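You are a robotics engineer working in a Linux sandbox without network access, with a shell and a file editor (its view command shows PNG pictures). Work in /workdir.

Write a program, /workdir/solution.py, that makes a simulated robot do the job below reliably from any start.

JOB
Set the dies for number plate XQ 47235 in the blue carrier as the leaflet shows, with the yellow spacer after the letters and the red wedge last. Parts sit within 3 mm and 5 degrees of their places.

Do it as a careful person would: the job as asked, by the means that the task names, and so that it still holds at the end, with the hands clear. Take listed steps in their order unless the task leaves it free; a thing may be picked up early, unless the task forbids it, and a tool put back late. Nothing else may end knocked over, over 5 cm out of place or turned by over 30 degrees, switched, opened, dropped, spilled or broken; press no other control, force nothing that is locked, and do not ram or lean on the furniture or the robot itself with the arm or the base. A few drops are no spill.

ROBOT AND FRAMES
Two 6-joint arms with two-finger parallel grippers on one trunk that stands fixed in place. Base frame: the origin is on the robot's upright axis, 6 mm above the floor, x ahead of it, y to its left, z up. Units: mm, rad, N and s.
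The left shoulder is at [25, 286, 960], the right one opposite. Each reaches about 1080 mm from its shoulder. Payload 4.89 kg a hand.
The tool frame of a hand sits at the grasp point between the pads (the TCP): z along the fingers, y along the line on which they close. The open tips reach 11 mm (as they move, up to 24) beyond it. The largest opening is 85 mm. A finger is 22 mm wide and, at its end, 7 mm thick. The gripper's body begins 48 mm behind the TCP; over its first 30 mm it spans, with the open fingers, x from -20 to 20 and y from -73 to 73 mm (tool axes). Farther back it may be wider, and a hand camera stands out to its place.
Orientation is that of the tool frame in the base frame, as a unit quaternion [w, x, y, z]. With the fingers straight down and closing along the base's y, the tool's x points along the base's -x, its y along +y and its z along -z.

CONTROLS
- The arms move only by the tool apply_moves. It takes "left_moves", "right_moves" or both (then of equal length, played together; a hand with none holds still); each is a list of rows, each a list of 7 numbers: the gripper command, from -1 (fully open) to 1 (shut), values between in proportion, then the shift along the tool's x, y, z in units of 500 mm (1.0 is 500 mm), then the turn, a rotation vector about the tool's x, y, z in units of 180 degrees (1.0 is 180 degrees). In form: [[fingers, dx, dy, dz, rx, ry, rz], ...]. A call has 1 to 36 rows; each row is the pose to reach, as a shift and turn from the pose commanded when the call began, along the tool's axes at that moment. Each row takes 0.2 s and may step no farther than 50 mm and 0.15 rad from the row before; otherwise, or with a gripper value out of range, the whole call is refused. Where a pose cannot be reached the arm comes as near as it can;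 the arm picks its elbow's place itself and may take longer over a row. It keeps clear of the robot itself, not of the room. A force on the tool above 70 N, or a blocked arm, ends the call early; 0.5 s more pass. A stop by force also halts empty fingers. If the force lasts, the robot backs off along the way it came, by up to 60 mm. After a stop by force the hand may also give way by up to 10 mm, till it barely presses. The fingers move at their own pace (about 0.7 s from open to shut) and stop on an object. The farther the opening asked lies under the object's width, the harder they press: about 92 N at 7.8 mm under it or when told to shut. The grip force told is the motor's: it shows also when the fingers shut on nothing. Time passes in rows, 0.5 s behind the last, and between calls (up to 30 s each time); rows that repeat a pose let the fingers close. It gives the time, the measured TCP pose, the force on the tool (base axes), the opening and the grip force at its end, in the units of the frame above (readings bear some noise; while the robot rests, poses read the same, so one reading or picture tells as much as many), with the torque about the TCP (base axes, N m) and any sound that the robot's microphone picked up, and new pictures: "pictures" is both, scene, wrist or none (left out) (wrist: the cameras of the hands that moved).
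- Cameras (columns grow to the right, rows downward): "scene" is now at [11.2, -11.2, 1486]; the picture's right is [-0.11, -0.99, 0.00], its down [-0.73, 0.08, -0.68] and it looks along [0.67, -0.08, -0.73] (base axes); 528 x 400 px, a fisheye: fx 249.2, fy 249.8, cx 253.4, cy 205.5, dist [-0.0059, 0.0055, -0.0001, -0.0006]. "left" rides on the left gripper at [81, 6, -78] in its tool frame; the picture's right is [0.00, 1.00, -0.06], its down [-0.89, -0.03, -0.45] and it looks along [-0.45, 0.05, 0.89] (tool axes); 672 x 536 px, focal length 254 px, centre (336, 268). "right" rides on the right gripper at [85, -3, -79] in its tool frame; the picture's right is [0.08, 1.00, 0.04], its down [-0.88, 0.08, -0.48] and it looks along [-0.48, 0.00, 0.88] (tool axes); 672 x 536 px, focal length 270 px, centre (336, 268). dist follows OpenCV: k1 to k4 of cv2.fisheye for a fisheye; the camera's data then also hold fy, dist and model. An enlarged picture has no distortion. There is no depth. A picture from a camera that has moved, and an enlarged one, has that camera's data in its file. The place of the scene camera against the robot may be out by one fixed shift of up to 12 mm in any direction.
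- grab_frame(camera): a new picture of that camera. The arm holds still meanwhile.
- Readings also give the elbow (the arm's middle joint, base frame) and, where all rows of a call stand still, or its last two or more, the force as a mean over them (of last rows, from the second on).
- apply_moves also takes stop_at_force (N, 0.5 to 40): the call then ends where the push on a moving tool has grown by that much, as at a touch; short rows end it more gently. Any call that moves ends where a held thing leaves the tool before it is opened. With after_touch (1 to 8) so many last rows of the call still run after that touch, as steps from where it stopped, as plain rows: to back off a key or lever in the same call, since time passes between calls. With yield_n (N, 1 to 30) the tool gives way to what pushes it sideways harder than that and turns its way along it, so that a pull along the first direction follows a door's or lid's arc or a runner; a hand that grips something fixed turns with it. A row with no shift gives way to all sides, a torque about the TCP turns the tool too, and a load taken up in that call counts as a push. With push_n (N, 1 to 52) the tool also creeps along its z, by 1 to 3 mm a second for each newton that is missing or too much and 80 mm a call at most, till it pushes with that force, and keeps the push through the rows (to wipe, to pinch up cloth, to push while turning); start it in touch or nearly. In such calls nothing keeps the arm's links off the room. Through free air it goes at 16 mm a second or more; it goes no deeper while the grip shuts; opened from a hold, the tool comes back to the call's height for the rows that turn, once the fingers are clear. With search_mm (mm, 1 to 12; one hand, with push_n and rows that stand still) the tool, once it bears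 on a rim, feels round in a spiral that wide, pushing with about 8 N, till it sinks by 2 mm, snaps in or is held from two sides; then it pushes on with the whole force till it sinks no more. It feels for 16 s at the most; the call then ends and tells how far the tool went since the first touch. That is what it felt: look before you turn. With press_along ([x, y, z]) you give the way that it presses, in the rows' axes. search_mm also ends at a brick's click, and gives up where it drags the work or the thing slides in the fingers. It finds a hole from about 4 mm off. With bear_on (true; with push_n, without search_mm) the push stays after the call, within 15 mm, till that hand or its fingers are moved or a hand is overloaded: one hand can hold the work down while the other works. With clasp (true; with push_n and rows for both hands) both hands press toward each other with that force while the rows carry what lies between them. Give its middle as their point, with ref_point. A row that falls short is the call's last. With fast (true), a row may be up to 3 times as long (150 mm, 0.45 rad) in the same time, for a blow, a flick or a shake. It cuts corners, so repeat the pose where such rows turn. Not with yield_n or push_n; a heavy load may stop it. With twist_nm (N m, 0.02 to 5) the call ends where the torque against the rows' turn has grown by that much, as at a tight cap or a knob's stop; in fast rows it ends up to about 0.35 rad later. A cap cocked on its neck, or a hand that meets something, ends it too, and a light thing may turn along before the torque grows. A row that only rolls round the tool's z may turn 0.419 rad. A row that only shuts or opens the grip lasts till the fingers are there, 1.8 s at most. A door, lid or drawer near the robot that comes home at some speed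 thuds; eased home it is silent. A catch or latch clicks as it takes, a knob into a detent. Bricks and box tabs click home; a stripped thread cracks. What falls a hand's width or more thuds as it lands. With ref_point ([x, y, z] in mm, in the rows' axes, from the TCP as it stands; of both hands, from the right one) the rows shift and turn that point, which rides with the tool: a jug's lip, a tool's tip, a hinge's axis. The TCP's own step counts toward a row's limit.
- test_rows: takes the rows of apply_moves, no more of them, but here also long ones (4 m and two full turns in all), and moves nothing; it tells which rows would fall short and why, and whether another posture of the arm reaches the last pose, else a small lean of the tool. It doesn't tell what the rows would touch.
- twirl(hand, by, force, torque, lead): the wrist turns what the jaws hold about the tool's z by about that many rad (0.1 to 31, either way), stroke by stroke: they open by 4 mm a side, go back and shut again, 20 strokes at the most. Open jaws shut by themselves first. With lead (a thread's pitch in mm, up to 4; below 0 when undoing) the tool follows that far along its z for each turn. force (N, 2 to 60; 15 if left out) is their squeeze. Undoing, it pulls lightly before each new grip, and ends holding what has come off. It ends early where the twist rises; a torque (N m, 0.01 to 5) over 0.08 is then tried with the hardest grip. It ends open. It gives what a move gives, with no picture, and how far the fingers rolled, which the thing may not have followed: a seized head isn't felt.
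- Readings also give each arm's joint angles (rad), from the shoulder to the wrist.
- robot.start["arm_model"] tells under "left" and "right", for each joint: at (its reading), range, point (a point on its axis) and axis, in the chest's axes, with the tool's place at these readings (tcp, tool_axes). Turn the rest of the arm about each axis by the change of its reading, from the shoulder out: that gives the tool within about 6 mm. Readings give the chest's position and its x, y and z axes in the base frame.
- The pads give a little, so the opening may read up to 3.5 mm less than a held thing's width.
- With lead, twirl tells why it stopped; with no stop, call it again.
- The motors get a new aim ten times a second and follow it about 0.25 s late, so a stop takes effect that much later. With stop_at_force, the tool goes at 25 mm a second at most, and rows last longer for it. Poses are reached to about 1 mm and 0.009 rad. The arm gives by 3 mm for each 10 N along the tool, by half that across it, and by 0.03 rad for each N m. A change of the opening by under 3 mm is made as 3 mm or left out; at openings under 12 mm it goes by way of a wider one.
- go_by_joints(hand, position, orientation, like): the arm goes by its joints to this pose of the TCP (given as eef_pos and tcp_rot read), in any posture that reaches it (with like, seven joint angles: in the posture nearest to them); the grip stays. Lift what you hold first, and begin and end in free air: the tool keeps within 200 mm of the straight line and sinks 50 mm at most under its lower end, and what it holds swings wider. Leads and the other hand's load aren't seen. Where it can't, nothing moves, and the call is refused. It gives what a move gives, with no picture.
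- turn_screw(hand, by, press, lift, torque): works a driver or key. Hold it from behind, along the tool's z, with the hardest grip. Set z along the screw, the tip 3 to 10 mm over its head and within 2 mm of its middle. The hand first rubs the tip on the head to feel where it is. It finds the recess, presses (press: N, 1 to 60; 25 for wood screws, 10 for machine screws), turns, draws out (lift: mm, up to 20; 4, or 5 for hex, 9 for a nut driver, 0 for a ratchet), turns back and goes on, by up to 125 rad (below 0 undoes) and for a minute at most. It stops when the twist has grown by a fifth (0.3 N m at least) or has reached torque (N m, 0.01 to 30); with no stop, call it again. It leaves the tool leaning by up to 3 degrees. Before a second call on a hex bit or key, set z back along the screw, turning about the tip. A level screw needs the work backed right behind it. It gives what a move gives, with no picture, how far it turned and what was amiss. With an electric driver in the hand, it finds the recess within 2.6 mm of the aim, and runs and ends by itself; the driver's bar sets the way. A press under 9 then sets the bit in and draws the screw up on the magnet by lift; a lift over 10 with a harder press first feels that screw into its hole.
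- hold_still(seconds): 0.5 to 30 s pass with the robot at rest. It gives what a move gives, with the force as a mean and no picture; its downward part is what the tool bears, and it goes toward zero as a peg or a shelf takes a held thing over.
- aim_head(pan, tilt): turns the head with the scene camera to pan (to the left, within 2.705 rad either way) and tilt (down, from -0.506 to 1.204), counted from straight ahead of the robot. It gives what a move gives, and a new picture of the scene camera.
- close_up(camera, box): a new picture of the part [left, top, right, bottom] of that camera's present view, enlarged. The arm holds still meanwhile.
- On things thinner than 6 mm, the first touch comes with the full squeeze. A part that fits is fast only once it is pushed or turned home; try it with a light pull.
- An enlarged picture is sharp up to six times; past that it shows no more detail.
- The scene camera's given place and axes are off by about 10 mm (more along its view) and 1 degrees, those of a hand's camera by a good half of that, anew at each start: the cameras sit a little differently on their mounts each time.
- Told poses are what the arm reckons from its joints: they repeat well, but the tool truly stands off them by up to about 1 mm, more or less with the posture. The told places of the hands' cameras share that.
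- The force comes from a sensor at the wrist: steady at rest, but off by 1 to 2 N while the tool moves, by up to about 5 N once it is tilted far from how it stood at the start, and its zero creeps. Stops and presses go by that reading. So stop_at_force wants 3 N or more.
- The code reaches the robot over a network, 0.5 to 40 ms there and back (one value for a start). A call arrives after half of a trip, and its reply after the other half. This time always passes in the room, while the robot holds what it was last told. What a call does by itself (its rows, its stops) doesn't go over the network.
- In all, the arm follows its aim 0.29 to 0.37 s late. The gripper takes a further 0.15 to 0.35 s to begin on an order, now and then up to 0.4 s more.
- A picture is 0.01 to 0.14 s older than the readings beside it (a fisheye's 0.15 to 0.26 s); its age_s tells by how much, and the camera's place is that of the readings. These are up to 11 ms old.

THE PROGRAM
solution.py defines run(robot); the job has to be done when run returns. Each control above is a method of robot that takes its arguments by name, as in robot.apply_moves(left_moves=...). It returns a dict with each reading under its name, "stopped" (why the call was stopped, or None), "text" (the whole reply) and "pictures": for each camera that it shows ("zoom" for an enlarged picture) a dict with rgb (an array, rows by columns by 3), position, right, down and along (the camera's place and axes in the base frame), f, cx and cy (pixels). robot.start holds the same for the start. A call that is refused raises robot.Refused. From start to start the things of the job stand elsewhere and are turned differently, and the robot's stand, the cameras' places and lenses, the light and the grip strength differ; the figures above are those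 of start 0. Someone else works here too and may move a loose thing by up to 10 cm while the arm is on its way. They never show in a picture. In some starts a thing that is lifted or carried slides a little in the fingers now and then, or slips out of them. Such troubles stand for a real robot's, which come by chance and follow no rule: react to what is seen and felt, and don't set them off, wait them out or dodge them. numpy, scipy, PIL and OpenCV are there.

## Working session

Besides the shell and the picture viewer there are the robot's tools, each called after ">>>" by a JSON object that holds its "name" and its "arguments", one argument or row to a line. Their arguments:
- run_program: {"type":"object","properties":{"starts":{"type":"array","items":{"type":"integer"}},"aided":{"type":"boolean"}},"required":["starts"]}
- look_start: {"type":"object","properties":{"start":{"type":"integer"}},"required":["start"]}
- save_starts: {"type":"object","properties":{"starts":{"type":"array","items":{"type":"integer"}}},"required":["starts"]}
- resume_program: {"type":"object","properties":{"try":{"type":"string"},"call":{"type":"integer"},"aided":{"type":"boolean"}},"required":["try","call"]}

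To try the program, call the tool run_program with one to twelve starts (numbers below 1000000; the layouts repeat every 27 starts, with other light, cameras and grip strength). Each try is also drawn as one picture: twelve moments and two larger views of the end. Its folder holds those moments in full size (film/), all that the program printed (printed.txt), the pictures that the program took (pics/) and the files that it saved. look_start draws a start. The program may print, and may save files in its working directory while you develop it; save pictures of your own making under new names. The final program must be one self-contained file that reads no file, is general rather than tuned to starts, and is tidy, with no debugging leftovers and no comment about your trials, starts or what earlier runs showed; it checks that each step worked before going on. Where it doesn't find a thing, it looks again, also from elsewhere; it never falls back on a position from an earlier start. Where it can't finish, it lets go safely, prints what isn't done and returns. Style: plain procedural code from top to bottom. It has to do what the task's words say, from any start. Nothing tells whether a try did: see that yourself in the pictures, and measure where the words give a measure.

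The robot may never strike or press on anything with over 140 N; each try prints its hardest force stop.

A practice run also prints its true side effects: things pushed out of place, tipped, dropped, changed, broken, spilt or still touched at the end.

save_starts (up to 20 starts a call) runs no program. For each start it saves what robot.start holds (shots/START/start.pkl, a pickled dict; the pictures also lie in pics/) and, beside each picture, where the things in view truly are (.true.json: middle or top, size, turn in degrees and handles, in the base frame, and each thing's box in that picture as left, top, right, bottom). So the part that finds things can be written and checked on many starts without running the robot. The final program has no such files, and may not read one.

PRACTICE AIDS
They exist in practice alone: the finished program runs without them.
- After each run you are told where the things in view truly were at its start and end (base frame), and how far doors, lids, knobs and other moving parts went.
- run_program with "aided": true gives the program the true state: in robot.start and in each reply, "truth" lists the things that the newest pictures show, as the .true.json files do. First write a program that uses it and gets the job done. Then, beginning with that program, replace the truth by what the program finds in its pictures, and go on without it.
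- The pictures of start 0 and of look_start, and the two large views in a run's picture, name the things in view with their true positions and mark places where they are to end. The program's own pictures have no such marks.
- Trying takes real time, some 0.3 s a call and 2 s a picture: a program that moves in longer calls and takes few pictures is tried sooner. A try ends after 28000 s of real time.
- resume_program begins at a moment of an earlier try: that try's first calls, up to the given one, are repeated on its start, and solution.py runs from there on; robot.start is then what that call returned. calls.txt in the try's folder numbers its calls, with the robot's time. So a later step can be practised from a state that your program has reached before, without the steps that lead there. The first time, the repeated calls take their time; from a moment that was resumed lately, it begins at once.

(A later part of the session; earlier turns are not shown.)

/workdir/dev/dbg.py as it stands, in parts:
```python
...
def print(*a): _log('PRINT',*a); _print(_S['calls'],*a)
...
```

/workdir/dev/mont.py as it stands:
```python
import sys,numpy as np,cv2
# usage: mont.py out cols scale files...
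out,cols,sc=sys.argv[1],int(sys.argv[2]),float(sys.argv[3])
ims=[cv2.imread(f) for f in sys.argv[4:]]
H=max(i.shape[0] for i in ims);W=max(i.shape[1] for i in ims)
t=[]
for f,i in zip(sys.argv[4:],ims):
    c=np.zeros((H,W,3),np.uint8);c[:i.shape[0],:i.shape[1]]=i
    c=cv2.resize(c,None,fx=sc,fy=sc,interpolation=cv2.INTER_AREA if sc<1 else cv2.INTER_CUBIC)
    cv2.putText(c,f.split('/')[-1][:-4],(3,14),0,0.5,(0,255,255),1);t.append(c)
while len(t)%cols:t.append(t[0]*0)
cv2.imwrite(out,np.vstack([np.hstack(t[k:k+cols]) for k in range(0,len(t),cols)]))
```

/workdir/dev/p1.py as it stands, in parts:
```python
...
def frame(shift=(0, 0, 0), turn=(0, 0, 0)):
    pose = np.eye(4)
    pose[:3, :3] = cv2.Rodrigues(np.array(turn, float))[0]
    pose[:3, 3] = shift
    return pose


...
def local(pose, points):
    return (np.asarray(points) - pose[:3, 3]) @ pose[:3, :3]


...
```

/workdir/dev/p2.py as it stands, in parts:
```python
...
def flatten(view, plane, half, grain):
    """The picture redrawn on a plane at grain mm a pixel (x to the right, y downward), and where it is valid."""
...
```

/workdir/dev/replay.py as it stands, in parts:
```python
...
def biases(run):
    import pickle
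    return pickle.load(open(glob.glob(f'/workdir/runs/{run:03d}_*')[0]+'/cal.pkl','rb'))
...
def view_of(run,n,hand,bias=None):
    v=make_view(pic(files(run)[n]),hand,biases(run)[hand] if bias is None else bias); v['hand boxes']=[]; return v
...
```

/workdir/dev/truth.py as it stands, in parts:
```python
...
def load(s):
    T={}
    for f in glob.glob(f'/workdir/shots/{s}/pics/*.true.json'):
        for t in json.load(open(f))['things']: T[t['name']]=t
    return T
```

```bash
cd /workdir && cat dev/dbg.py dev/replay.py dev/build.py dev/mk.sh dev/truth.py dev/t3.py; ls runs 2>/dev/null | head -30; ls -d */
```

```text
# ---- development only
import time as _time, traceback as _tb, pickle as _pickle
np.set_printoptions(suppress=True, precision=1, linewidth=200)
_NAMES={'X':'letter x die','Q':'letter q die','4':'figure four die','7':'figure seven die','2':'figure two die','3':'figure three die','5':'figure five die','K':'letter k die','1':'figure one die','8':'figure eight die','spacer':'seal spacer','wedge':'locking wedge'}
_LIMIT=330
_S={'depth':0,'calls':0,'truth':{}}
def _f(v):
    if isinstance(v,np.ndarray) and v.shape==(4,4):
        return '<%.1f %.1f %.1f y%.1f s%.1f>'%(*v[:3,3],np.degrees(yaw_of(v)),min(np.degrees(slope_of(v)),180-np.degrees(slope_of(v))))
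        if 'robot' in v: return ''
        if 'tool' in v:
            t=v['tool']; return '{%s w%.0f m%.1f tilt%.1f tcp%s}'%(v['hand'],v['width'],(v['opening']-v['width'])/2,np.degrees(np.arcsin(-t[2,0])),t[:3,3])
        if 'rgb' in v: return 'view#%s'%v.get('n')
        return ' '.join(k+_f(x) for k,x in v.items())
    if isinstance(v,(tuple,list)): return '('+' '.join(_f(x) for x in v[:12])+')'
    if isinstance(v,(float,np.floating)): return '%.2f'%v
    if isinstance(v,np.ndarray) and v.size>12: return '[..]'
    return str(v)
_print=print
def _log(*a):
    with open('log.txt','a') as f: _print('%3d '%_S['calls']+' '*_S['depth']+' '.join(str(x) for x in a),file=f)
def print(*a): _log('PRINT',*a); _print(_S['calls'],*a)
def _wrap(name,before=False,after=None,quiet=(),args=True):
    fn=globals()[name]
    def w(*a,**k):
        mute=_S.get('mute',0)
        if before and not mute: _log(name,*[_f(x) for x in a])
        _S['depth']+=1
        if quiet: _S['mute']=mute+1
        try: r=fn(*a,**k)
        finally: _S['depth']-=1; _S['mute']=mute
        if not mute and (not before or r is not None or after): _log('=' if before else name,*([_f(x) for x in a[:3]] if args and not before else []),'->',_f(r),after(r,*a) if after else '')
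        return r
    globals()[name]=w
def _hand(r,job,hand,*a):
    d=job['reading']; return 'at %s F%s w%.1f/%.0f %s'%(_f(tool_pose(job,hand)),d[hand+'_force'],d[hand+'_gripper_width'],d[hand+'_finger_force'],(d['stopped'] or '')[:90])
_look=look
def look(job,hand,points):
    v=_look(job,hand,points); v['n']=_S['calls']; _S['views']=_S.get('views',[])[-12:]+[v]; return v
_play=play
def play(job,hand,poses,**o):
    r=_play(job,hand,poses,**o)
    if not r and not o: _log('  play short',_f(poses[-1]),_hand(r,job,hand),job['reading']['stopped'])
    return r
_wrap('fit',args=False,after=lambda r,v,n,g,*a:'%s view#%s moved %s'%(n,v.get('n'),offset(g,r[0])[0]))
_wrap('best_fit',quiet=True,args=False,after=lambda r,v,n,g,*a:'%s view#%s moved %s'%(n,v.get('n'),offset(g[0],r[0])[0]))
_wrap('find_parts',quiet=True)
_wrap('see_carrier',quiet=True)
def _cal(r,job):
    _pickle.dump({'size':job['size'],'carrier':job['carrier'],'mount':job['mount'],**job['bias']},open('cal.pkl','wb'))
    return '%s size %.4f '%(_f(job['carrier']),job['size'])+' '.join('%s %s'%(b[:3],np.degrees(b[3:]).round(2).tolist()) for b in job['bias'].values())+' found/support '+' '.join('%.2f/%.2f'%(len(m['points'])/max(m['visible'],1),support(v,m,job['carrier'],job['size'])) for v in _S['views'][-12:] for m in [trace(v,'carrier',job['carrier'],job['size'],1.2,v['hand boxes'])])
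_wrap('true_cameras',after=_cal)
_wrap('measure_pan',args=False,after=lambda r,job,v:'%s %s'%(_f(job['pan']),job['pan half']*2))
_wrap('plan');_wrap('feel',after=_hand);_wrap('set_fingers',after=_hand)
_wrap('measure_held',after=lambda r,job,n,g,p:_f(g))
_wrap('seated',quiet=True,after=lambda r,job,v,n:offset(slot(job,n),job['parts'][n])[0] if r else '')
for _n in ('examine','pick','set_down','insert','recover','search_part','inspect'): _wrap(_n,before=True)
class _Robot:
    def __init__(s,r): s.r=r; s.start=r.start; s.Refused=r.Refused
    def __getattr__(s,n):
        def call(**k):
            _S['calls']+=1
            if _S['calls']>_LIMIT: raise RuntimeError('call limit')
            r=getattr(s.r,n)(**k)
            for line in r['text'].split('\n'):
                if 'sound' in line or 'heard' in line: _log('SOUND',line)
            if r.get('truth'):
                for t in (r['truth']['things'] if isinstance(r['truth'],dict) else r['truth']):
                    o=_S['truth'].get(t['name'])
                    if o is None or np.abs(np.subtract(o['centre'],t['centre'])).max()>1.1: _log('   TRUTH',t['name'],t['centre'],t.get('yaw'),t.get('tilt'),t.get('foot_top_z'))
                    _S['truth'][t['name']]=t
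            return r
        return call
_run=run
def run(robot):
    t0=_time.time()
    try: _run(_Robot(robot))
    except Exception: print(_tb.format_exc()[-600:])
    print('real %.0f s'%(_time.time()-t0))
import sys,glob,json,re;sys.path.insert(0,'/workdir/dev')
from sol import *
import sol
np.set_printoptions(suppress=True,precision=2,linewidth=200)
def pic(f):
    d=json.load(open(f[:-4]+'.json')); d={k:np.array(v) if isinstance(v,list) else v for k,v in d.items()}; d['rgb']=cv2.imread(f)[...,::-1].copy(); return d
def files(run):
    run=glob.glob(f'/workdir/runs/{run:03d}_*')[0]
    calls=[int(l.split()[0]) for l in open(run+'/calls.txt') if 'close_up' in l]
    return dict(zip(calls,sorted(glob.glob(run+'/pics/*zoom.png'),key=lambda f:int(f.split('/')[-1].split('_')[0]))))
def biases(run):
    import pickle
    return pickle.load(open(glob.glob(f'/workdir/runs/{run:03d}_*')[0]+'/cal.pkl','rb'))
def P(s):
    v=s.strip('<>').split(); return level([float(x) for x in v[:3]],np.radians(float(v[3][1:])))
def view_of(run,n,hand,bias=None):
    v=make_view(pic(files(run)[n]),hand,biases(run)[hand] if bias is None else bias); v['hand boxes']=[]; return v
if __name__=='__main__':
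    F=files(int(sys.argv[1])); import os
    os.system('python3 /workdir/dev/mont.py /tmp/m.png %s %s '%(sys.argv[2],sys.argv[3])+' '.join(F[int(n)] for n in sys.argv[4:]))
import sys
src=''.join(open(f'/workdir/dev/p{k}.py').read() for k in sys.argv[1]).replace('@@SIGNS@@',open('/workdir/dev/signs.txt').read())
for extra in sys.argv[3:]: src+='\n\n'+open(extra).read()
open(sys.argv[2],'w').write(src)
cd /workdir; python3 dev/build.py 12345 dev/sol.py; python3 dev/build.py 12345 solution.py dev/dbg.py; sed -i "s/_LIMIT=330/_LIMIT=${1:-330}/" solution.py; python3 -c "import solution"
import json,glob,numpy as np
NAMES={'X':'letter x die','Q':'letter q die','4':'figure four die','7':'figure seven die','2':'figure two die','3':'figure three die','5':'figure five die','K':'letter k die','1':'figure one die','8':'figure eight die','spacer':'seal spacer','wedge':'locking wedge'}
def load(s):
    T={}
    for f in glob.glob(f'/workdir/shots/{s}/pics/*.true.json'):
        for t in json.load(open(f))['things']: T[t['name']]=t
    return T
import pickle,sys,time
sys.path.insert(0,'/workdir/dev')
from sol import *
from truth import *
np.set_printoptions(suppress=True,precision=0)
def make(s):
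    class R: start=pickle.load(open(f'/workdir/shots/{s}/start.pkl','rb'))
    job=begin(R); T=load(s)
    if 'die carrier' not in T: return None
    c=T['die carrier']; job['size']=size=c['size'][0]/309
    job['carrier']=level((*c['centre'][:2],c['foot_top_z'][0]+CARRIER_HEIGHT*size),np.radians(c['yaw']))
    job['pan']=job['carrier']@frame((0,29,-CARRIER_HEIGHT*size)); job['pan half']=np.array(T['die pan']['size'][:2])/2 if 'die pan' in T else np.array([410,163.])
    for n,t in NAMES.items():
        if t in T:
            z=job['pan'][2,3]-(5 if T[t]['foot_top_z'][0]<c['foot_top_z'][0]-2 else 0)
            job['parts'][n]=level((*T[t]['centre'][:2],z+HEIGHT*size),np.radians(T[t]['yaw']))
    for n,uv in (('8',(220,38)),('K',(-220,-42)),('1',(-220,39))):
        job['parts'].setdefault(n,job['pan']@frame((uv[0],uv[1]-29,HEIGHT*size)))
    return job
def desc(g):
    t=g['tool']; return f"{g['hand'][0]} w{g['width']:.0f} m{(g['opening']-g['width'])/2:.0f} tilt{np.degrees(np.arcsin(-t[2,0])):.0f} r{g['risk']:.1f}"
if __name__=='__main__':
  for s in map(int,sys.argv[1:]):
    job=make(s)
    if job is None: print(s,'no carrier');continue
    out=[];t0=time.time()
    for n in ORDER:
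        if n not in job['parts']: out.append(n+':?');continue
        try:
            g,rest=plan(job,n); d=n+':'+desc(g)
            if rest is not None:
                d+=f" from{local(job['carrier'],job['parts'][n][:3,3])} RELAY{local(job['carrier'],rest[:3,3])[:2]}"
                job['parts'][n]=rest; g,r2=plan(job,n); d+=' '+desc(g); assert r2 is None
            out.append(d)
        except Trouble as e: out.append(f'{n}: FAIL {job["parts"][n][:3,3]} {local(job["carrier"],job["parts"][n][:3,3])}')
        job['parts'][n]=slot(job,n)
    print(s,job['carrier'][:3,3],'%.1fs'%(time.time()-t0)); print('   '+'\n   '.join(o for o in out if 'RELAY' in o or 'FAIL' in o)); print('  ',' | '.join(o for o in out if not('RELAY' in o or 'FAIL' in o)))
002_start0
003_start3
004_start0
005_start0
006_start0
007_start0
008_start0
009_start0
010_start0
dev/
pics/
runs/
shots/
start0/
```

```bash
cd /workdir && cat runs/010_start0/log.txt | cut -c1-230 | head -150
```

```text
  1    TRUTH letter x die [713.0, -174.0, 750.0] -95.0 0 [739.0, 760.0]
  1    TRUTH letter q die [864.0, 136.0, 750.0] 142.0 0 [739.0, 760.0]
  1    TRUTH seal spacer [916.0, -150.0, 748.0] 158.0 0 [739.0, 757.0]
  1    TRUTH figure four die [846.0, 378.0, 750.0] -141.0 0 [739.0, 760.0]
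  1    TRUTH figure seven die [743.0, 382.0, 750.0] 44.0 0 [739.0, 760.0]
  1    TRUTH figure two die [722.0, -382.0, 745.0] -68.0 0 [734.0, 755.0]
  1    TRUTH figure three die [900.0, -250.0, 750.0] 111.0 0 [739.0, 760.0]
  1    TRUTH figure five die [881.0, 33.0, 750.0] -114.0 0 [739.0, 760.0]
  1    TRUTH locking wedge [871.0, -371.0, 751.0] -131.0 0 [734.0, 768.0]
  1    TRUTH letter k die [695.0, 283.0, 750.0] -83.0 0 [739.0, 760.0]
  1    TRUTH die carrier [764.0, 70.0, 749.0] -83.0 0 [739.0, 759.0]
  1    TRUTH figure one die [777.0, 293.0, 750.0] -83.0 0 [739.0, 760.0]
  1    TRUTH die pan [793.0, 73.0, 741.0] -83.0 0 [734.0, 747.0]
  2    TRUTH figure eight die [827.0, -144.0, 750.0] -83.0 0 [739.0, 760.0]
  2    TRUTH die leaflet [1097.0, -3.0, 867.0] -87.0 0 [734.0, 1000.0]
  3 see_carrier  view#3 <800.0 0.0 760.0 y-90.0 s0.0> -> <754.0 65.0 763.2 y-83.3 s0.1> 
  5  see_carrier  view#5 <754.0 65.0 763.2 y-83.3 s0.0> -> <754.3 65.1 765.4 y-83.2 s0.3> 
  7  see_carrier  view#7 <754.0 65.0 763.2 y-83.3 s0.0> -> <766.4 65.4 766.3 y-83.0 s0.6> 
  9  see_carrier  view#9 <754.0 65.0 763.2 y-83.3 s0.0> -> <757.6 66.8 763.4 y-83.3 s0.5> 
 11  see_carrier  view#11 <754.0 65.0 763.2 y-83.3 s0.0> -> <755.9 65.8 758.7 y-83.5 s0.5> 
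 13  see_carrier  view#13 <754.0 65.0 763.2 y-83.3 s0.0> -> <756.8 66.7 761.7 y-83.2 s0.3> 
 15  see_carrier  view#15 <754.0 65.0 763.2 y-83.3 s0.0> -> <759.3 73.7 765.7 y-82.9 s0.7> 
 18  see_carrier  view#18 <754.0 65.0 763.2 y-83.3 s0.0> -> <756.0 71.3 760.3 y-83.9 s0.2> 
 20  see_carrier  view#20 <754.0 65.0 763.2 y-83.3 s0.0> -> <762.8 66.0 759.3 y-83.8 s0.0> 
 22  see_carrier  view#22 <754.0 65.0 763.2 y-83.3 s0.0> -> <756.0 72.2 759.6 y-83.9 s0.1> 
 24  see_carrier  view#24 <754.0 65.0 763.2 y-83.3 s0.0> -> <758.9 70.2 755.6 y-83.7 s0.4> 
 26  see_carrier  view#26 <754.0 65.0 763.2 y-83.3 s0.0> -> <758.5 70.5 758.7 y-83.8 s0.2> 
 28  see_carrier  view#28 <754.0 65.0 763.2 y-83.3 s0.0> -> <763.2 75.8 762.1 y-83.8 s0.4> 
 28 true_cameras  -> True <763.4 71.1 758.9 y-83.5 s0.0> size 1.0124 [0.1 2.4 4.4] [-0.72, 0.51, 0.42] [-1.4  4.5 -0.1] [-0.37, 0.07, -0.32] found/support 1.00/1.00 0.99/0.99 0.99/0.98 0.90/0.90 1.00/1.00 1.00/0.94 1.00/1.00 0.99/
 30 find_parts view#30 <844.0 -327.3 757.1 y-83.5 s0.0> (150 185) -> 2<720.7 -382.4 749.0 y-67.9 s0.0> 3<900.6 -248.9 755.8 y111.4 s0.0> wedge<871.0 -370.4 753.0 y48.9 s0.0> 
 32 find_parts view#32 <813.4 -59.1 757.1 y-83.5 s0.0> (150 185) -> 8<827.6 -144.4 755.4 y-83.6 s0.0> spacer<916.2 -149.6 756.2 y157.5 s0.0> 5<881.5 34.1 755.9 y-114.5 s0.0> X<712.6 -174.3 755.5 y85.0 s0.0> 
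 35 find_parts view#35 <782.9 209.2 757.1 y-83.5 s0.0> (150 185) -> Q<865.1 135.1 755.7 y141.9 s0.0> K<694.9 284.0 754.3 y-83.5 s0.0> 1<778.3 293.9 752.6 y-83.6 s4.4> 
 37 find_parts view#37 <752.4 477.5 757.1 y-83.5 s0.0> (150 185) -> 7<743.3 380.8 755.0 y44.0 s0.0> 4<847.2 376.9 755.9 y-140.9 s0.0> 
 37 measure_pan -> None <793.2 74.5 738.8 y-83.5 s0.0> [822. 334.]
 37 plan  X -> ({left w53 m6.5 tilt-0.0 tcp[ 0.  0. 11.]} None) 
 37 examine  X {left w53 m6.5 tilt-0.0 tcp[ 0.  0. 11.]}
 39  best_fit -> (<713.5 -173.4 757.1 y85.1 s0.5> 0.97) X view#39 moved [ 1.  -0.9  1.6]
 39  best_fit -> (<713.5 -173.4 757.1 y84.9 s0.0> 0.96) X view#39 moved [ 0.  0. -0.]
 39  fit -> (<713.5 -173.4 757.1 y84.9 s0.0> 0.73) X view#39 moved [ 0. -0. -0.]
 39  fit -> (<713.5 -173.4 757.1 y-95.1 s0.0> 0.99) X view#39 moved [ 0. -0. -0.]
 39 = -> False 
 39 plan  X -> ({left w53 m6.5 tilt-0.0 tcp[ 0.  0. 11.]} None) 
 39 examine  X {left w53 m6.5 tilt-0.0 tcp[ 0.  0. 11.]}
 42  best_fit -> (<713.2 -174.9 757.3 y-94.9 s0.5> 0.96) X view#42 moved [ 1.5 -0.1  0.2]
 42  best_fit -> (<713.2 -174.9 757.3 y-95.1 s0.0> 0.96) X view#42 moved [-0.  0.  0.]
 42  fit -> (<713.2 -174.9 757.3 y-95.1 s0.0> 0.98) X view#42 moved [-0.  0.  0.]
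 42  fit -> (<713.3 -174.8 757.4 y84.9 s0.0> 0.78) X view#42 moved [ 0.1 -0.1  0. ]
 42 = -> True 
 42 pick  X {left w53 m6.5 tilt-0.0 tcp[ 0.  0. 11.]}
 44  feel  left <713.2 -174.9 768.3 y84.9 s0.0> -> 0.17 at <712.7 -175.1 768.2 y85.1 s0.0> F[0.1, -0.1, 0.7] w66.5/0 
 45  set_fingers  left 43.46 -> None at <712.7 -175.1 768.4 y84.6 s0.0> F[-0.2, 0.0, 1.7] w52.8/75 
 46     TRUTH letter x die [713.0, -174.0, 762.0] -95.0 0 [751.0, 772.0]
 47     TRUTH letter x die [714.0, -174.0, 795.0] -95.0 0 [784.0, 805.0]
 47 insert  X {left w53 m6.5 tilt-0.0 tcp[ 0.  0. 11.]}
 48     TRUTH letter x die [752.0, 167.0, 794.0] -83.0 0 [784.0, 805.0]
 49   best_fit -> (<752.2 165.6 801.7 y-83.4 s0.6> 0.94) X view#49 moved [-0.  -0.5 -0.2]
 49  measure_held  X {left w53 m6.5 tilt-0.5 tcp[ 0.1  0.5 11.2]} -> (view#49 <752.2 165.6 801.7 y-83.4 s0.6>) {left w53 m6.5 tilt-0.5 tcp[ 0.1  0.5 11.2]}
 49  fit -> (<763.3 71.1 758.9 y-83.5 s0.0> 0.93) carrier view#49 moved [ 0.  -0.2  0. ]
 50     TRUTH letter x die [750.0, 197.0, 794.0] -83.0 0 [784.0, 805.0]
 51      TRUTH letter x die [750.0, 195.0, 767.0] -83.0 0 [757.0, 778.0]
 51  feel  left <749.7 195.2 783.0 y96.3 s0.5> -> 0.97 at <750.0 193.7 785.9 y96.3 s0.3> F[-0.8, -3.8, 7.5] w52.8/75 
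 52  feel  left <749.5 197.1 783.9 y96.3 s0.4> -> 1.17 at <750.0 193.9 786.0 y96.4 s0.1> F[0.5, -9.9, 6.9] w52.8/75 
 53  feel  left <749.7 196.2 778.5 y96.3 s0.3> -> 7.68 at <750.0 193.7 785.8 y96.5 s0.1> F[-0.1, -0.8, 1.2] w52.8/75 stopped in row 6 (left hand): the force on the tool changed by as much as was asked; the c
 54      TRUTH letter x die [750.0, 195.0, 763.0] -83.0 0 [752.0, 773.0]
 54  set_fingers  left 61.46 -> None at <750.0 193.7 785.8 y96.5 s0.1> F[-0.5, 0.2, 1.2] w61.6/0 
 55 inspect  left (X)
 57  fit -> (<763.5 70.9 758.9 y-83.6 s0.0> 0.91) carrier view#57 moved [0.2 0.  0. ]
 57  seated  view#57 X -> True [1.7 0.5 0. ]
 57 plan  Q -> ({left w53 m6.5 tilt-0.0 tcp[ 0.  0. 11.]} None) 
 57 examine  Q {left w53 m6.5 tilt-0.0 tcp[ 0.  0. 11.]}
 59  best_fit -> (<863.2 136.4 756.7 y141.7 s0.1> 0.99) Q view#59 moved [2.3 0.1 1.1]
 59  best_fit -> (<863.2 136.4 756.7 y141.8 s0.0> 0.99) Q view#59 moved [-0. -0.  0.]
 59 = -> True 
 59 pick  Q {left w53 m6.5 tilt-0.0 tcp[ 0.  0. 11.]}
 61  feel  left <863.2 136.4 767.7 y-38.2 s0.0> -> 0.07 at <863.4 136.4 767.7 y-38.4 s0.0> F[-0.3, 0.0, 1.0] w66.5/0 
 62  set_fingers  left 43.46 -> None at <863.4 136.4 767.9 y-38.4 s0.0> F[-0.6, -0.2, 1.7] w52.8/74 
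 63     TRUTH letter q die [864.0, 136.0, 761.0] 142.0 0 [750.0, 771.0]
 64     TRUTH letter q die [864.0, 136.0, 795.0] 142.0 0 [785.0, 806.0]
 64 insert  Q {left w53 m6.5 tilt-0.0 tcp[ 0.  0. 11.]}
 65     TRUTH letter q die [789.0, 134.0, 795.0] -13.0 0 [785.0, 806.0]
 66     TRUTH letter q die [756.0, 134.0, 795.0] -83.0 0 [784.0, 805.0]
 67   best_fit -> (<756.0 133.0 802.3 y-83.2 s0.7> 0.93) Q view#67 moved [ 0.1 -0.3  0.4]
 67  measure_held  Q {left w53 m6.5 tilt-0.6 tcp[-0.   0.3 10.5]} -> (view#67 <756.0 133.0 802.3 y-83.2 s0.7>) {left w53 m6.5 tilt-0.6 tcp[-0.   0.3 10.5]}
 67  fit -> (<763.4 70.9 758.9 y-83.5 s0.0> 0.80) carrier view#67 moved [-0.  -0.1  0. ]
 68     TRUTH letter q die [753.0, 164.0, 795.0] -83.0 0 [784.0, 805.0]
 69      TRUTH letter q die [753.0, 164.0, 765.0] -83.0 1 [754.0, 775.0]
 69  feel  left <753.1 163.6 782.4 y96.5 s0.6> -> 0.38 at <753.4 162.4 782.8 y96.3 s0.5> F[0.7, -3.4, 0.8] w52.8/74 
 70  feel  left <752.9 165.6 782.5 y96.4 s0.5> -> 0.94 at <753.1 162.5 782.8 y96.3 s0.2> F[2.7, -8.1, 0.0] w52.8/74 
 71      TRUTH letter q die [753.0, 164.0, 763.0] -83.0 0 [752.0, 773.0]
 71  feel  left <753.0 164.7 776.6 y96.4 s0.4> -> 4.75 at <753.2 162.9 781.0 y96.3 s0.3> F[0.0, -3.4, 1.3] w52.8/74 stopped in row 6 (left hand): the force on the tool changed by as much as was asked; the c
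 72  set_fingers  left 61.46 -> None at <752.5 165.8 781.1 y96.4 s0.7> F[-0.2, -0.2, 0.8] w61.6/0 
 73 inspect  left (X Q)
 75  fit -> (<763.5 70.5 758.9 y-83.6 s0.0> 0.95) carrier view#75 moved [ 0.3 -0.   0. ]
 75  seated  view#75 X -> True [1.1 0.6 0. ]
 75  seated  view#75 Q -> True [0.9 0.3 0. ]
 75 plan  spacer -> ({right w53 m6.5 tilt-0.0 tcp[ 0.  0. 11.]} None) 
 75 examine  spacer {right w53 m6.5 tilt-0.0 tcp[ 0.  0. 11.]}
 78  best_fit -> (<916.6 -148.8 757.5 y157.5 s0.2> 1.00) spacer view#78 moved [-0.  -0.9  1.3]
 78  best_fit -> (<916.6 -148.8 757.5 y157.5 s0.0> 1.00) spacer view#78 moved [-0.  -0.  -0.1]
 78 = -> True 
 78 pick  spacer {right w53 m6.5 tilt-0.0 tcp[ 0.  0. 11.]}
 80  feel  right <916.6 -148.8 768.4 y157.5 s0.0> -> 0.25 at <916.7 -149.6 768.1 y157.4 s0.1> F[-0.5, 1.0, 0.1] w66.5/0 
 81  set_fingers  right 43.46 -> None at <916.7 -149.5 768.3 y157.4 s0.1> F[-0.5, 0.9, 0.2] w52.8/74 
 82     TRUTH seal spacer [916.0, -149.0, 760.0] 158.0 0 [751.0, 769.0]
 83     TRUTH seal spacer [916.0, -149.0, 793.0] 158.0 0 [784.0, 802.0]
 83 insert  spacer {right w53 m6.5 tilt-0.0 tcp[ 0.  0. 11.]}
 84     TRUTH seal spacer [752.0, 163.0, 792.0] -83.0 0 [783.0, 801.0]
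 85   best_fit -> (<751.0 164.5 801.0 y-83.5 s0.4> 0.91) spacer view#85 moved [ 0.1 -0.3 -0.2]
 85  measure_held  spacer {right w53 m6.5 tilt-0.7 tcp[-0.2  0.3 11.2]} -> (view#85 <751.0 164.5 801.0 y-83.5 s0.4>) {right w53 m6.5 tilt-0.7 tcp[-0.2  0.3 11.2]}
 85  fit -> (<763.0 70.5 758.9 y-83.5 s0.0> 1.00) carrier view#85 moved [ 0.  -0.5  0. ]
 86     TRUTH seal spacer [756.0, 130.0, 793.0] -83.0 1 [784.0, 802.0]
 87      TRUTH seal spacer [757.0, 130.0, 763.0] -83.0 1 [753.0, 772.0]
 87  feel  right <756.4 131.8 783.1 y-83.7 s0.7> -> 0.08 at <756.4 131.8 782.8 y-83.7 s0.8> F[0.1, 0.9, -0.3] w52.8/74 
 88      TRUTH seal spacer [756.0, 132.0, 762.0] -83.0 1 [753.0, 772.0]
 88  feel  right <756.1 134.2 783.0 y-83.7 s0.7> -> 0.16 at <755.7 134.0 782.7 y-83.7 s0.7> F[0.7, 0.7, 0.0] w52.8/74 
 89  feel  right <756.0 134.1 776.9 y-83.7 s0.7> -> 4.80 at <756.1 134.0 781.7 y-83.7 s0.7> F[0.3, 0.7, -0.1] w52.8/74 stopped in row 6 (right hand): the force on the tool changed by as much as was asked; the 
 90  set_fingers  right 61.46 -> None at <756.1 134.0 781.7 y-83.7 s0.7> F[0.1, 0.4, -0.6] w61.2/0 
 91 inspect  right (X Q spacer)
 93  fit -> (<763.2 70.9 758.9 y-83.5 s0.0> 1.00) carrier view#93 moved [-0.4 -0.2  0. ]
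 93  seated  view#93 X -> True [1.  0.4 0. ]
 93  seated  view#93 Q -> True [0.8 0.3 0. ]
 93  seated  view#93 spacer -> True [ 1.  -0.1  0. ]
 93 plan  4 -> ({left w53 m6.5 tilt-0.0 tcp[ 0.  0. 11.]} None) 
 93 examine  4 {left w53 m6.5 tilt-0.0 tcp[ 0.  0. 11.]}
 96  best_fit -> (<845.4 377.1 757.0 y-140.6 s0.7> 0.98) 4 view#96 moved [ 1.3 -1.3  1.1]
 96  best_fit -> (<845.4 377.1 757.1 y-140.9 s0.0> 0.98) 4 view#96 moved [-0.   0.   0.1]
 96 = -> True 
 96 pick  4 {left w53 m6.5 tilt-0.0 tcp[ 0.  0. 11.]}
 98  feel  left <845.4 377.1 768.0 y39.1 s0.0> -> 0.25 at <845.6 377.6 768.7 y39.3 s0.2> F[0.5, -0.4, 0.8] w66.5/0 
 99  set_fingers  left 43.46 -> None at <845.5 377.6 768.9 y39.3 s0.3> F[0.6, -0.3, 1.4] w52.8/74 
100     TRUTH figure four die [845.0, 377.0, 761.0] -141.0 0 [750.0, 771.0]
101     TRUTH figure four die [846.0, 378.0, 794.0] -141.0 0 [784.0, 805.0]
101 insert  4 {left w53 m6.5 tilt-0.0 tcp[ 0.  0. 11.]}
102     TRUTH figure four die [762.0, 71.0, 794.0] -84.0 0 [783.0, 804.0]
103   best_fit -> (<762.0 70.3 801.1 y-83.6 s0.7> 0.92) 4 view#103 moved [ 0.4 -0.2 -0.8]
103  measure_held  4 {left w53 m6.5 tilt-0.8 tcp[-0.2  0.2 11.8]} -> (view#103 <762.0 70.3 801.1 y-83.6 s0.7>) {left w53 m6.5 tilt-0.8 tcp[-0.2  0.2 11.8]}
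103  fit -> (<763.6 70.9 758.9 y-83.5 s0.0> 0.98) carrier view#103 moved [-0.   0.4  0. ]
104     TRUTH figure four die [760.0, 102.0, 795.0] -84.0 1 [784.0, 805.0]
105      TRUTH figure four die [760.0, 102.0, 764.0] -84.0 1 [754.0, 775.0]
105  feel  left <760.4 100.7 783.7 y96.4 s0.8> -> 0.15 at <759.9 100.8 783.7 y96.3 s0.9> F[0.6, -0.3, 0.5] w52.8/74 
106  feel  left <760.0 103.1 783.7 y96.4 s0.8> -> 0.55 at <760.1 101.3 783.6 y96.5 s0.6> F[0.4, -4.6, 0.6] w52.8/74 
107  feel  left <760.0 102.6 777.6 y96.4 s0.8> -> 4.58 at <760.5 101.6 782.1 y96.3 s0.4> F[1.1, -4.9, 8.0] w52.8/74 
108  set_fingers  left 61.46 -> None at <760.5 101.5 782.1 y96.5 s0.3> F[0.5, -0.3, 1.5] w61.6/0 
109    play short <760.5 101.6 827.1 y96.4 s0.4> at <760.1 103.4 822.1 y96.5 s0.8> F[0.7, -0.8, 0.4] w61.6/0  None
109 PRINT Trying again: the left hand did not get through: out of reach.
109 recover  4
109  search_part  4 [760.  102.5 770.4]
111   find_parts view#111 <760.0 102.5 757.1 y-83.5 s0.0> (130 130) -> 4<761.0 102.0 767.2 y-83.5 s0.0> X<750.2 196.8 765.7 y-83.5 s0.0> spacer<757.0 133.4 767.4 y-83.5 s0.0> Q<753.6 165.0 766.5 y-83.4 s0.0> 5<882.1 32.3 756.5 y-1
111 plan  4 -> ({left w53 m6.5 tilt-0.0 tcp[ 0.  0. 11.]} None) 
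111 examine  4 {left w53 m6.5 tilt-0.0 tcp[ 0.  0. 11.]}
```

```bash
cd /workdir && tail -60 runs/010_start0/log.txt | cut -c1-230; python3 dev/replay.py 10 2 1 243 260
```

```text
232  fit -> (<763.4 71.2 758.9 y-83.6 s0.0> 0.85) carrier view#232 moved [-0.2  0.   0. ]
232  seated  view#232 X -> True [1.8 0.6 0. ]
232  seated  view#232 Q -> True [1.4 0.4 0. ]
232  seated  view#232 spacer -> True [1.  0.2 0. ]
232  seated  view#232 4 -> True [0.4 0.7 0. ]
232  seated  view#232 7 -> True [-0.1  0.8  0. ]
232  seated  view#232 2 -> True [-0.6 -0.1  0. ]
232  seated  view#232 3 -> True [-1.   0.8  0. ]
232  seated  view#232 5 -> True [-0.9  0.9  0. ]
232 plan  wedge -> ({right w53 m6.5 tilt-0.0 tcp[ 0.  0. 11.]} None) 
232 examine  wedge {right w53 m6.5 tilt-0.0 tcp[ 0.  0. 11.]}
235  best_fit -> (<871.4 -371.1 751.5 y48.7 s0.4> 0.92) wedge view#235 moved [-0.2 -0.4 -0.7]
235  best_fit -> (<871.4 -371.0 751.5 y48.7 s0.0> 0.93) wedge view#235 moved [0.1 0.  0. ]
235 = -> True 
235 pick  wedge {right w53 m6.5 tilt-0.0 tcp[ 0.  0. 11.]}
237  feel  right <871.4 -371.0 762.5 y48.7 s0.0> -> 0.17 at <871.3 -370.6 762.1 y48.7 s0.1> F[-0.1, 1.2, 0.1] w66.5/0 
238  set_fingers  right 43.46 -> None at <871.3 -370.6 762.4 y48.7 s0.1> F[-0.2, 1.1, 0.2] w52.8/90 
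239     TRUTH locking wedge [871.0, -371.0, 763.0] -131.0 0 [746.0, 780.0]
240     TRUTH locking wedge [871.0, -371.0, 802.0] -131.0 0 [785.0, 819.0]
240 insert  wedge {right w53 m6.5 tilt-0.0 tcp[ 0.  0. 11.]}
241     TRUTH locking wedge [804.0, -132.0, 802.0] 26.0 0 [785.0, 819.0]
242     TRUTH locking wedge [774.0, -24.0, 802.0] 96.0 0 [785.0, 819.0]
243   best_fit -> (<772.9 -20.2 799.9 y-83.9 s0.5> 0.76) wedge view#243 moved [-3.  -0.4 -2.4]
243 PRINT Trying again: wedge is not to be seen between the fingers.
243 recover  wedge
245     TRUTH locking wedge [852.0, -5.0, 803.0] -174.0 0 [786.0, 820.0]
246      TRUTH locking wedge [852.0, -5.0, 756.0] -174.0 0 [739.0, 773.0]
246  feel  right <851.5 -4.5 753.4 y6.5 s0.1> -> 14.01 at <851.6 -4.5 767.4 y6.4 s0.1> F[0.4, 1.5, 1.1] w52.8/89 stopped in row 21 (right hand): the force on the tool changed by as much as was asked; the
247  set_fingers  right 61.46 -> None at <851.6 -4.5 767.5 y6.4 s0.1> F[0.3, 1.5, 0.3] w61.9/0 
248  search_part  wedge [851.5  -4.4 757.1]
251   find_parts view#251 <851.5 -4.4 757.1 y-83.6 s0.0> (130 130) -> 5<773.9 -21.4 767.8 y-83.6 s0.0> 3<770.3 10.5 768.0 y-83.6 s0.0> 2<765.9 41.9 767.6 y-83.5 s0.0> 7<762.9 74.0 766.1 y-83.5 s0.0> 4<759.2 106.2 764.8 y-83.5 s0.0
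251 plan  wedge -> ({right w53 m6.5 tilt-0.0 tcp[ 0.  0. 11.]} None) 
251 examine  wedge {right w53 m6.5 tilt-0.0 tcp[ 0.  0. 11.]}
253  best_fit -> (<852.5 -3.8 756.2 y6.3 s0.3> 0.94) wedge view#253 moved [ 1.   0.4 -0.3]
253  best_fit -> (<852.4 -3.8 756.2 y6.4 s0.0> 0.94) wedge view#253 moved [-0. -0.  0.]
253 = -> True 
253 pick  wedge {right w53 m6.5 tilt-0.0 tcp[ 0.  0. 11.]}
255  feel  right <852.4 -3.8 767.2 y-173.6 s0.0> -> 0.16 at <852.8 -3.8 766.8 y-173.6 s0.4> F[0.0, 1.3, -0.4] w67.2/0 
256  set_fingers  right 43.46 -> None at <852.8 -3.7 767.0 y-173.6 s0.3> F[0.2, 1.1, 0.8] w52.8/74 
257     TRUTH locking wedge [851.0, -4.0, 768.0] -174.0 0 [751.0, 785.0]
258     TRUTH locking wedge [851.0, -4.0, 803.0] -174.0 0 [786.0, 820.0]
258 insert  wedge {right w53 m6.5 tilt-0.0 tcp[ 0.  0. 11.]}
259     TRUTH locking wedge [774.0, -24.0, 802.0] -84.0 0 [785.0, 819.0]
260   best_fit -> (<773.0 -21.3 800.2 y96.4 s0.7> 0.77) wedge view#260 moved [ 2.   0.5 -2. ]
260 PRINT Trying again: wedge is not to be seen between the fingers.
260 recover  wedge
261 PRINT tion.py", line 522, in move
    if not play(job, hand, poses[first:first + 20]):
           ~~~~^^^^^^^^^^^^^^^^^^^^^^^^^^^^^^^^^^^^
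  File "solution.py", line 1126, in play
    r=_play(job,hand,poses,**o)
  File "solution.py", line 509, in play
    job["reading"] = job["robot"].apply_moves(**{hand + "_moves": rows}, **options)
                     ~~~~~~~~~~~~~~~~~~~~~~~~^^^^^^^^^^^^^^^^^^^^^^^^^^^^^^^^^^^^^^
  File "solution.py", line 1147, in call
    if _S['calls']>_LIMIT: raise RuntimeError('call limit')
                           ^^^^^^^^^^^^^^^^^^^^^^^^^^^^^^^^
RuntimeError: call limit

261 PRINT real 445 s
```

View /tmp/m.png

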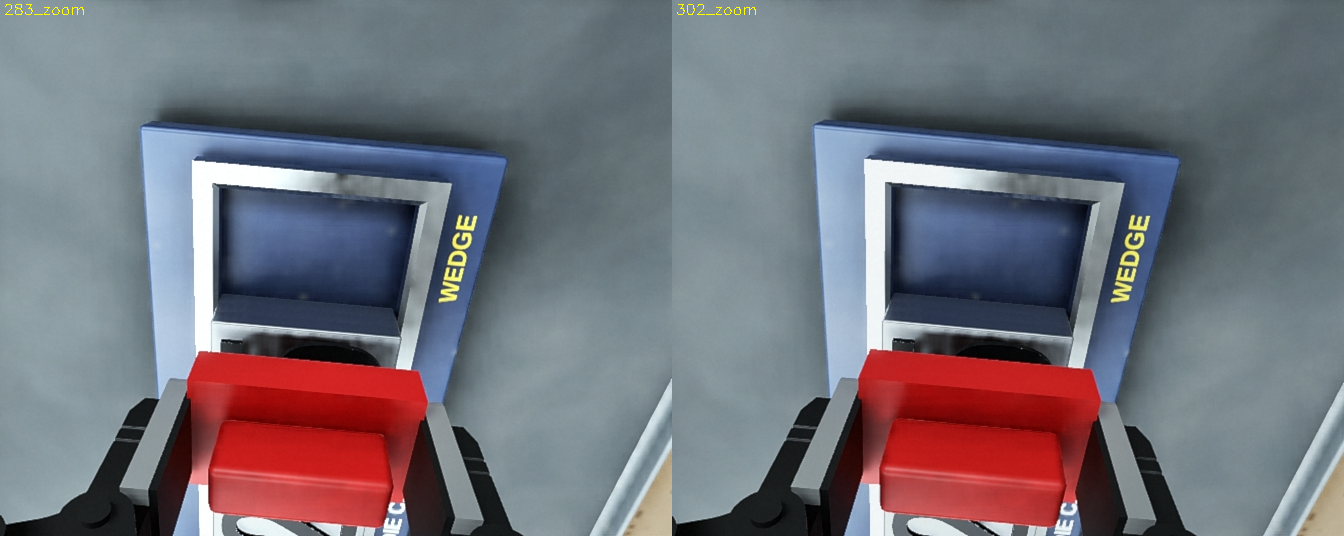

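```bash
cd /workdir && grep TRUTH runs/010_start0/log.txt | tac | awk '!s[$3$4]++' | cut -c1-120; cat > /tmp/a.py <<'E'
from replay import *
from truth import *
B=biases(10); C=B['carrier']; s=B['size']
T=load(0)
for k in ('die carrier','letter x die','locking wedge','seal spacer'): print(k,T.get(k))
ims=[]
for n,h in ((5,'left'),(9,'left'),(13,'left'),(18,'right'),(22,'right'),(26,'right')):
    v=view_of(10,n,h)
    eye=local(C,v['pose'][:3,3])
    for z,name in ((0,'rim'),(-6.8,'plate')):
        flat,valid=flatten(v,C@frame((0,0,z)),(170,60),0.2)
        mid=flat.shape[0]//2
        if name=='rim': prof=flat[mid-60:mid+60,:,0].mean(0)
        else: prof=(flat[...,2]-flat[...,0])[np.r_[mid-220:mid-190,mid+190:mid+220]].mean(0)
        g=gaussian_filter1d(prof,2,order=1); u=(np.arange(len(g))-(len(g)-1)/2)*.2
        from scipy.signal import find_peaks
        pk=find_peaks(abs(g),height=1.2)[0]
        print(n,h,eye,name,[(round(u[p],1),round(float(g[p]))) for p in pk if abs(u[p])>135])
E
PYTHONPATH=$PYTHONPATH:dev python3 /tmp/a.py | sed 's/np.float64//g'
```

```text
259     TRUTH locking wedge [774.0, -24.0, 802.0] -84.0 0 [785.0, 819.0]
228      TRUTH figure five die [775.0, -22.0, 763.0] -83.0 1 [752.0, 773.0]
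208      TRUTH figure three die [771.0, 8.0, 764.0] -84.0 1 [754.0, 775.0]
191      TRUTH figure two die [767.0, 40.0, 764.0] -83.0 0 [753.0, 774.0]
169      TRUTH figure seven die [764.0, 71.0, 763.0] -84.0 0 [752.0, 773.0]
122      TRUTH figure four die [760.0, 102.0, 764.0] -83.0 1 [753.0, 775.0]
 88      TRUTH seal spacer [756.0, 132.0, 762.0] -83.0 1 [753.0, 772.0]
 71      TRUTH letter q die [753.0, 164.0, 763.0] -83.0 0 [752.0, 773.0]
 54      TRUTH letter x die [750.0, 195.0, 763.0] -83.0 0 [752.0, 773.0]
  2    TRUTH die leaflet [1097.0, -3.0, 867.0] -87.0 0 [734.0, 1000.0]
  2    TRUTH figure eight die [827.0, -144.0, 750.0] -83.0 0 [739.0, 760.0]
  1    TRUTH die pan [793.0, 73.0, 741.0] -83.0 0 [734.0, 747.0]
  1    TRUTH figure one die [777.0, 293.0, 750.0] -83.0 0 [739.0, 760.0]
  1    TRUTH die carrier [764.0, 70.0, 749.0] -83.0 0 [739.0, 759.0]
  1    TRUTH letter k die [695.0, 283.0, 750.0] -83.0 0 [739.0, 760.0]
die carrier {'name': 'die carrier', 'centre': [764.0, 70.0, 749.0], 'size': [309.0, 98.0, 20.0], 'yaw': -83.0, 'tilt': 0, 'foot_top_z': [739.0, 759.0], 'box': [179, 284, 356, 349]}
letter x die {'name': 'letter x die', 'centre': [713.0, -174.0, 750.0], 'size': [31.0, 53.0, 21.0], 'yaw': -95.0, 'tilt': 0, 'foot_top_z': [739.0, 760.0], 'box': [107, 286, 141, 318]}
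locking wedge {'name': 'locking wedge', 'centre': [871.0, -371.0, 751.0], 'size': [31.0, 53.0, 34.0], 'yaw': -131.0, 'tilt': 0, 'foot_top_z': [734.0, 768.0], 'box': [35, 357, 68, 388]}
seal spacer {'name': 'seal spacer', 'centre': [916.0, -150.0, 748.0], 'size': [31.0, 53.0, 18.0], 'yaw': 158.0, 'tilt': 0, 'foot_top_z': [739.0, 757.0]}
5 left [  5.17 -70.03 376.  ] rim [((-149.6), 14), ((-147.2), 13), ((-139.4), -32), ((-137.6), 13), ((-135.4), 3), ((135.4), -2), ((137.4), -1), ((140.4), -6), ((142.2), 25), ((144.4), 7), ((149.6), -22), ((151.6), 2), ((152.8), -7), ((154.0), 1), ((156.0), 1)]
5 left [  5.17 -70.03 376.  ] plate [((-153.2), 4), ((-141.8), -2), ((-139.4), 1), ((-136.8), -2), ((136.2), -4), ((137.8), 2), ((140.4), 4), ((155.6), -6)]
9 left [-95.34 -34.53 169.1 ] rim [((-149.8), 13), ((-146.6), 15), ((-141.2), -1), ((-139.2), -31), ((-137.8), 9), ((-135.6), 3)]
9 left [-95.34 -34.53 169.1 ] plate [((-152.8), 4), ((-141.2), -5), ((-139.0), 3), ((-136.2), -3)]
13 left [105.05 -34.29 168.89] rim [((135.8), -2), ((138.0), -2), ((141.2), -3), ((142.4), 17), ((144.2), 14), ((149.6), -21), ((152.4), 3), ((153.6), -7), ((155.0), 1), ((157.2), 1)]
13 left [105.05 -34.29 168.89] plate [((136.0), -4), ((137.6), 2), ((140.0), 5), ((155.8), -6)]
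18 right [ 20.69 -96.83 374.72] rim [((-149.6), 14), ((-147.6), 10), ((-139.6), -29), ((-137.8), 13), ((-135.4), 3), ((135.2), -2), ((140.6), -7), ((142.2), 23), ((144.2), 9), ((149.6), -21), ((151.8), 2), ((153.0), -7), ((156.2), 2)]
18 right [ 20.69 -96.83 374.72] plate [((-153.8), 3), ((-142.2), -2), ((136.0), -2), ((137.8), 2), ((140.4), 4), ((155.6), -6)]
22 right [-78.47 -57.72 168.48] rim [((-150.0), 11), ((-147.6), 9), ((-139.8), -25), ((-138.2), 9), ((-135.8), 2)]
22 right [-78.47 -57.72 168.48] plate [((-153.8), 3), ((-142.4), -2), ((-137.2), -1)]
26 right [106.85 -34.61 174.08] rim [((135.2), -2), ((137.4), -2), ((141.0), -4), ((142.2), 17), ((144.2), 8), ((149.4), -19), ((152.4), 2), ((153.6), -7), ((155.2), 2), ((156.6), 2), ((158.6), 1)]
26 right [106.85 -34.61 174.08] plate [((135.6), -2), ((137.6), 2), ((140.0), 4), ((155.4), -6)]
```

```bash
cd /workdir && cat > /tmp/a.py <<'E'
from replay import *
B=biases(10); C=B['carrier']; s=B['size']
rows=[]
for views,u in ((((5,'left'),(9,'left'),(22,'right'),(7,'left'),(15,'left')),-140),(((5,'left'),(13,'left'),(26,'right'),(7,'left'),(15,'left')),140)):
    ims=[]
    for n,h in views:
        v=view_of(10,n,h)
        flat,valid=flatten(v,C@frame((u,0,0)),(25,55),0.2); ims.append(flat[::-1])
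    rows.append(np.hstack(ims))
cv2.imwrite('/tmp/m.png',np.vstack(rows)[...,::-1])
E
PYTHONPATH=$PYTHONPATH:dev python3 /tmp/a.py
```

```text
[ WARN:0@0.403] global loadsave.cpp:1063 imwrite_ Unsupported depth image for selected encoder is fallbacked to CV_8U.
```

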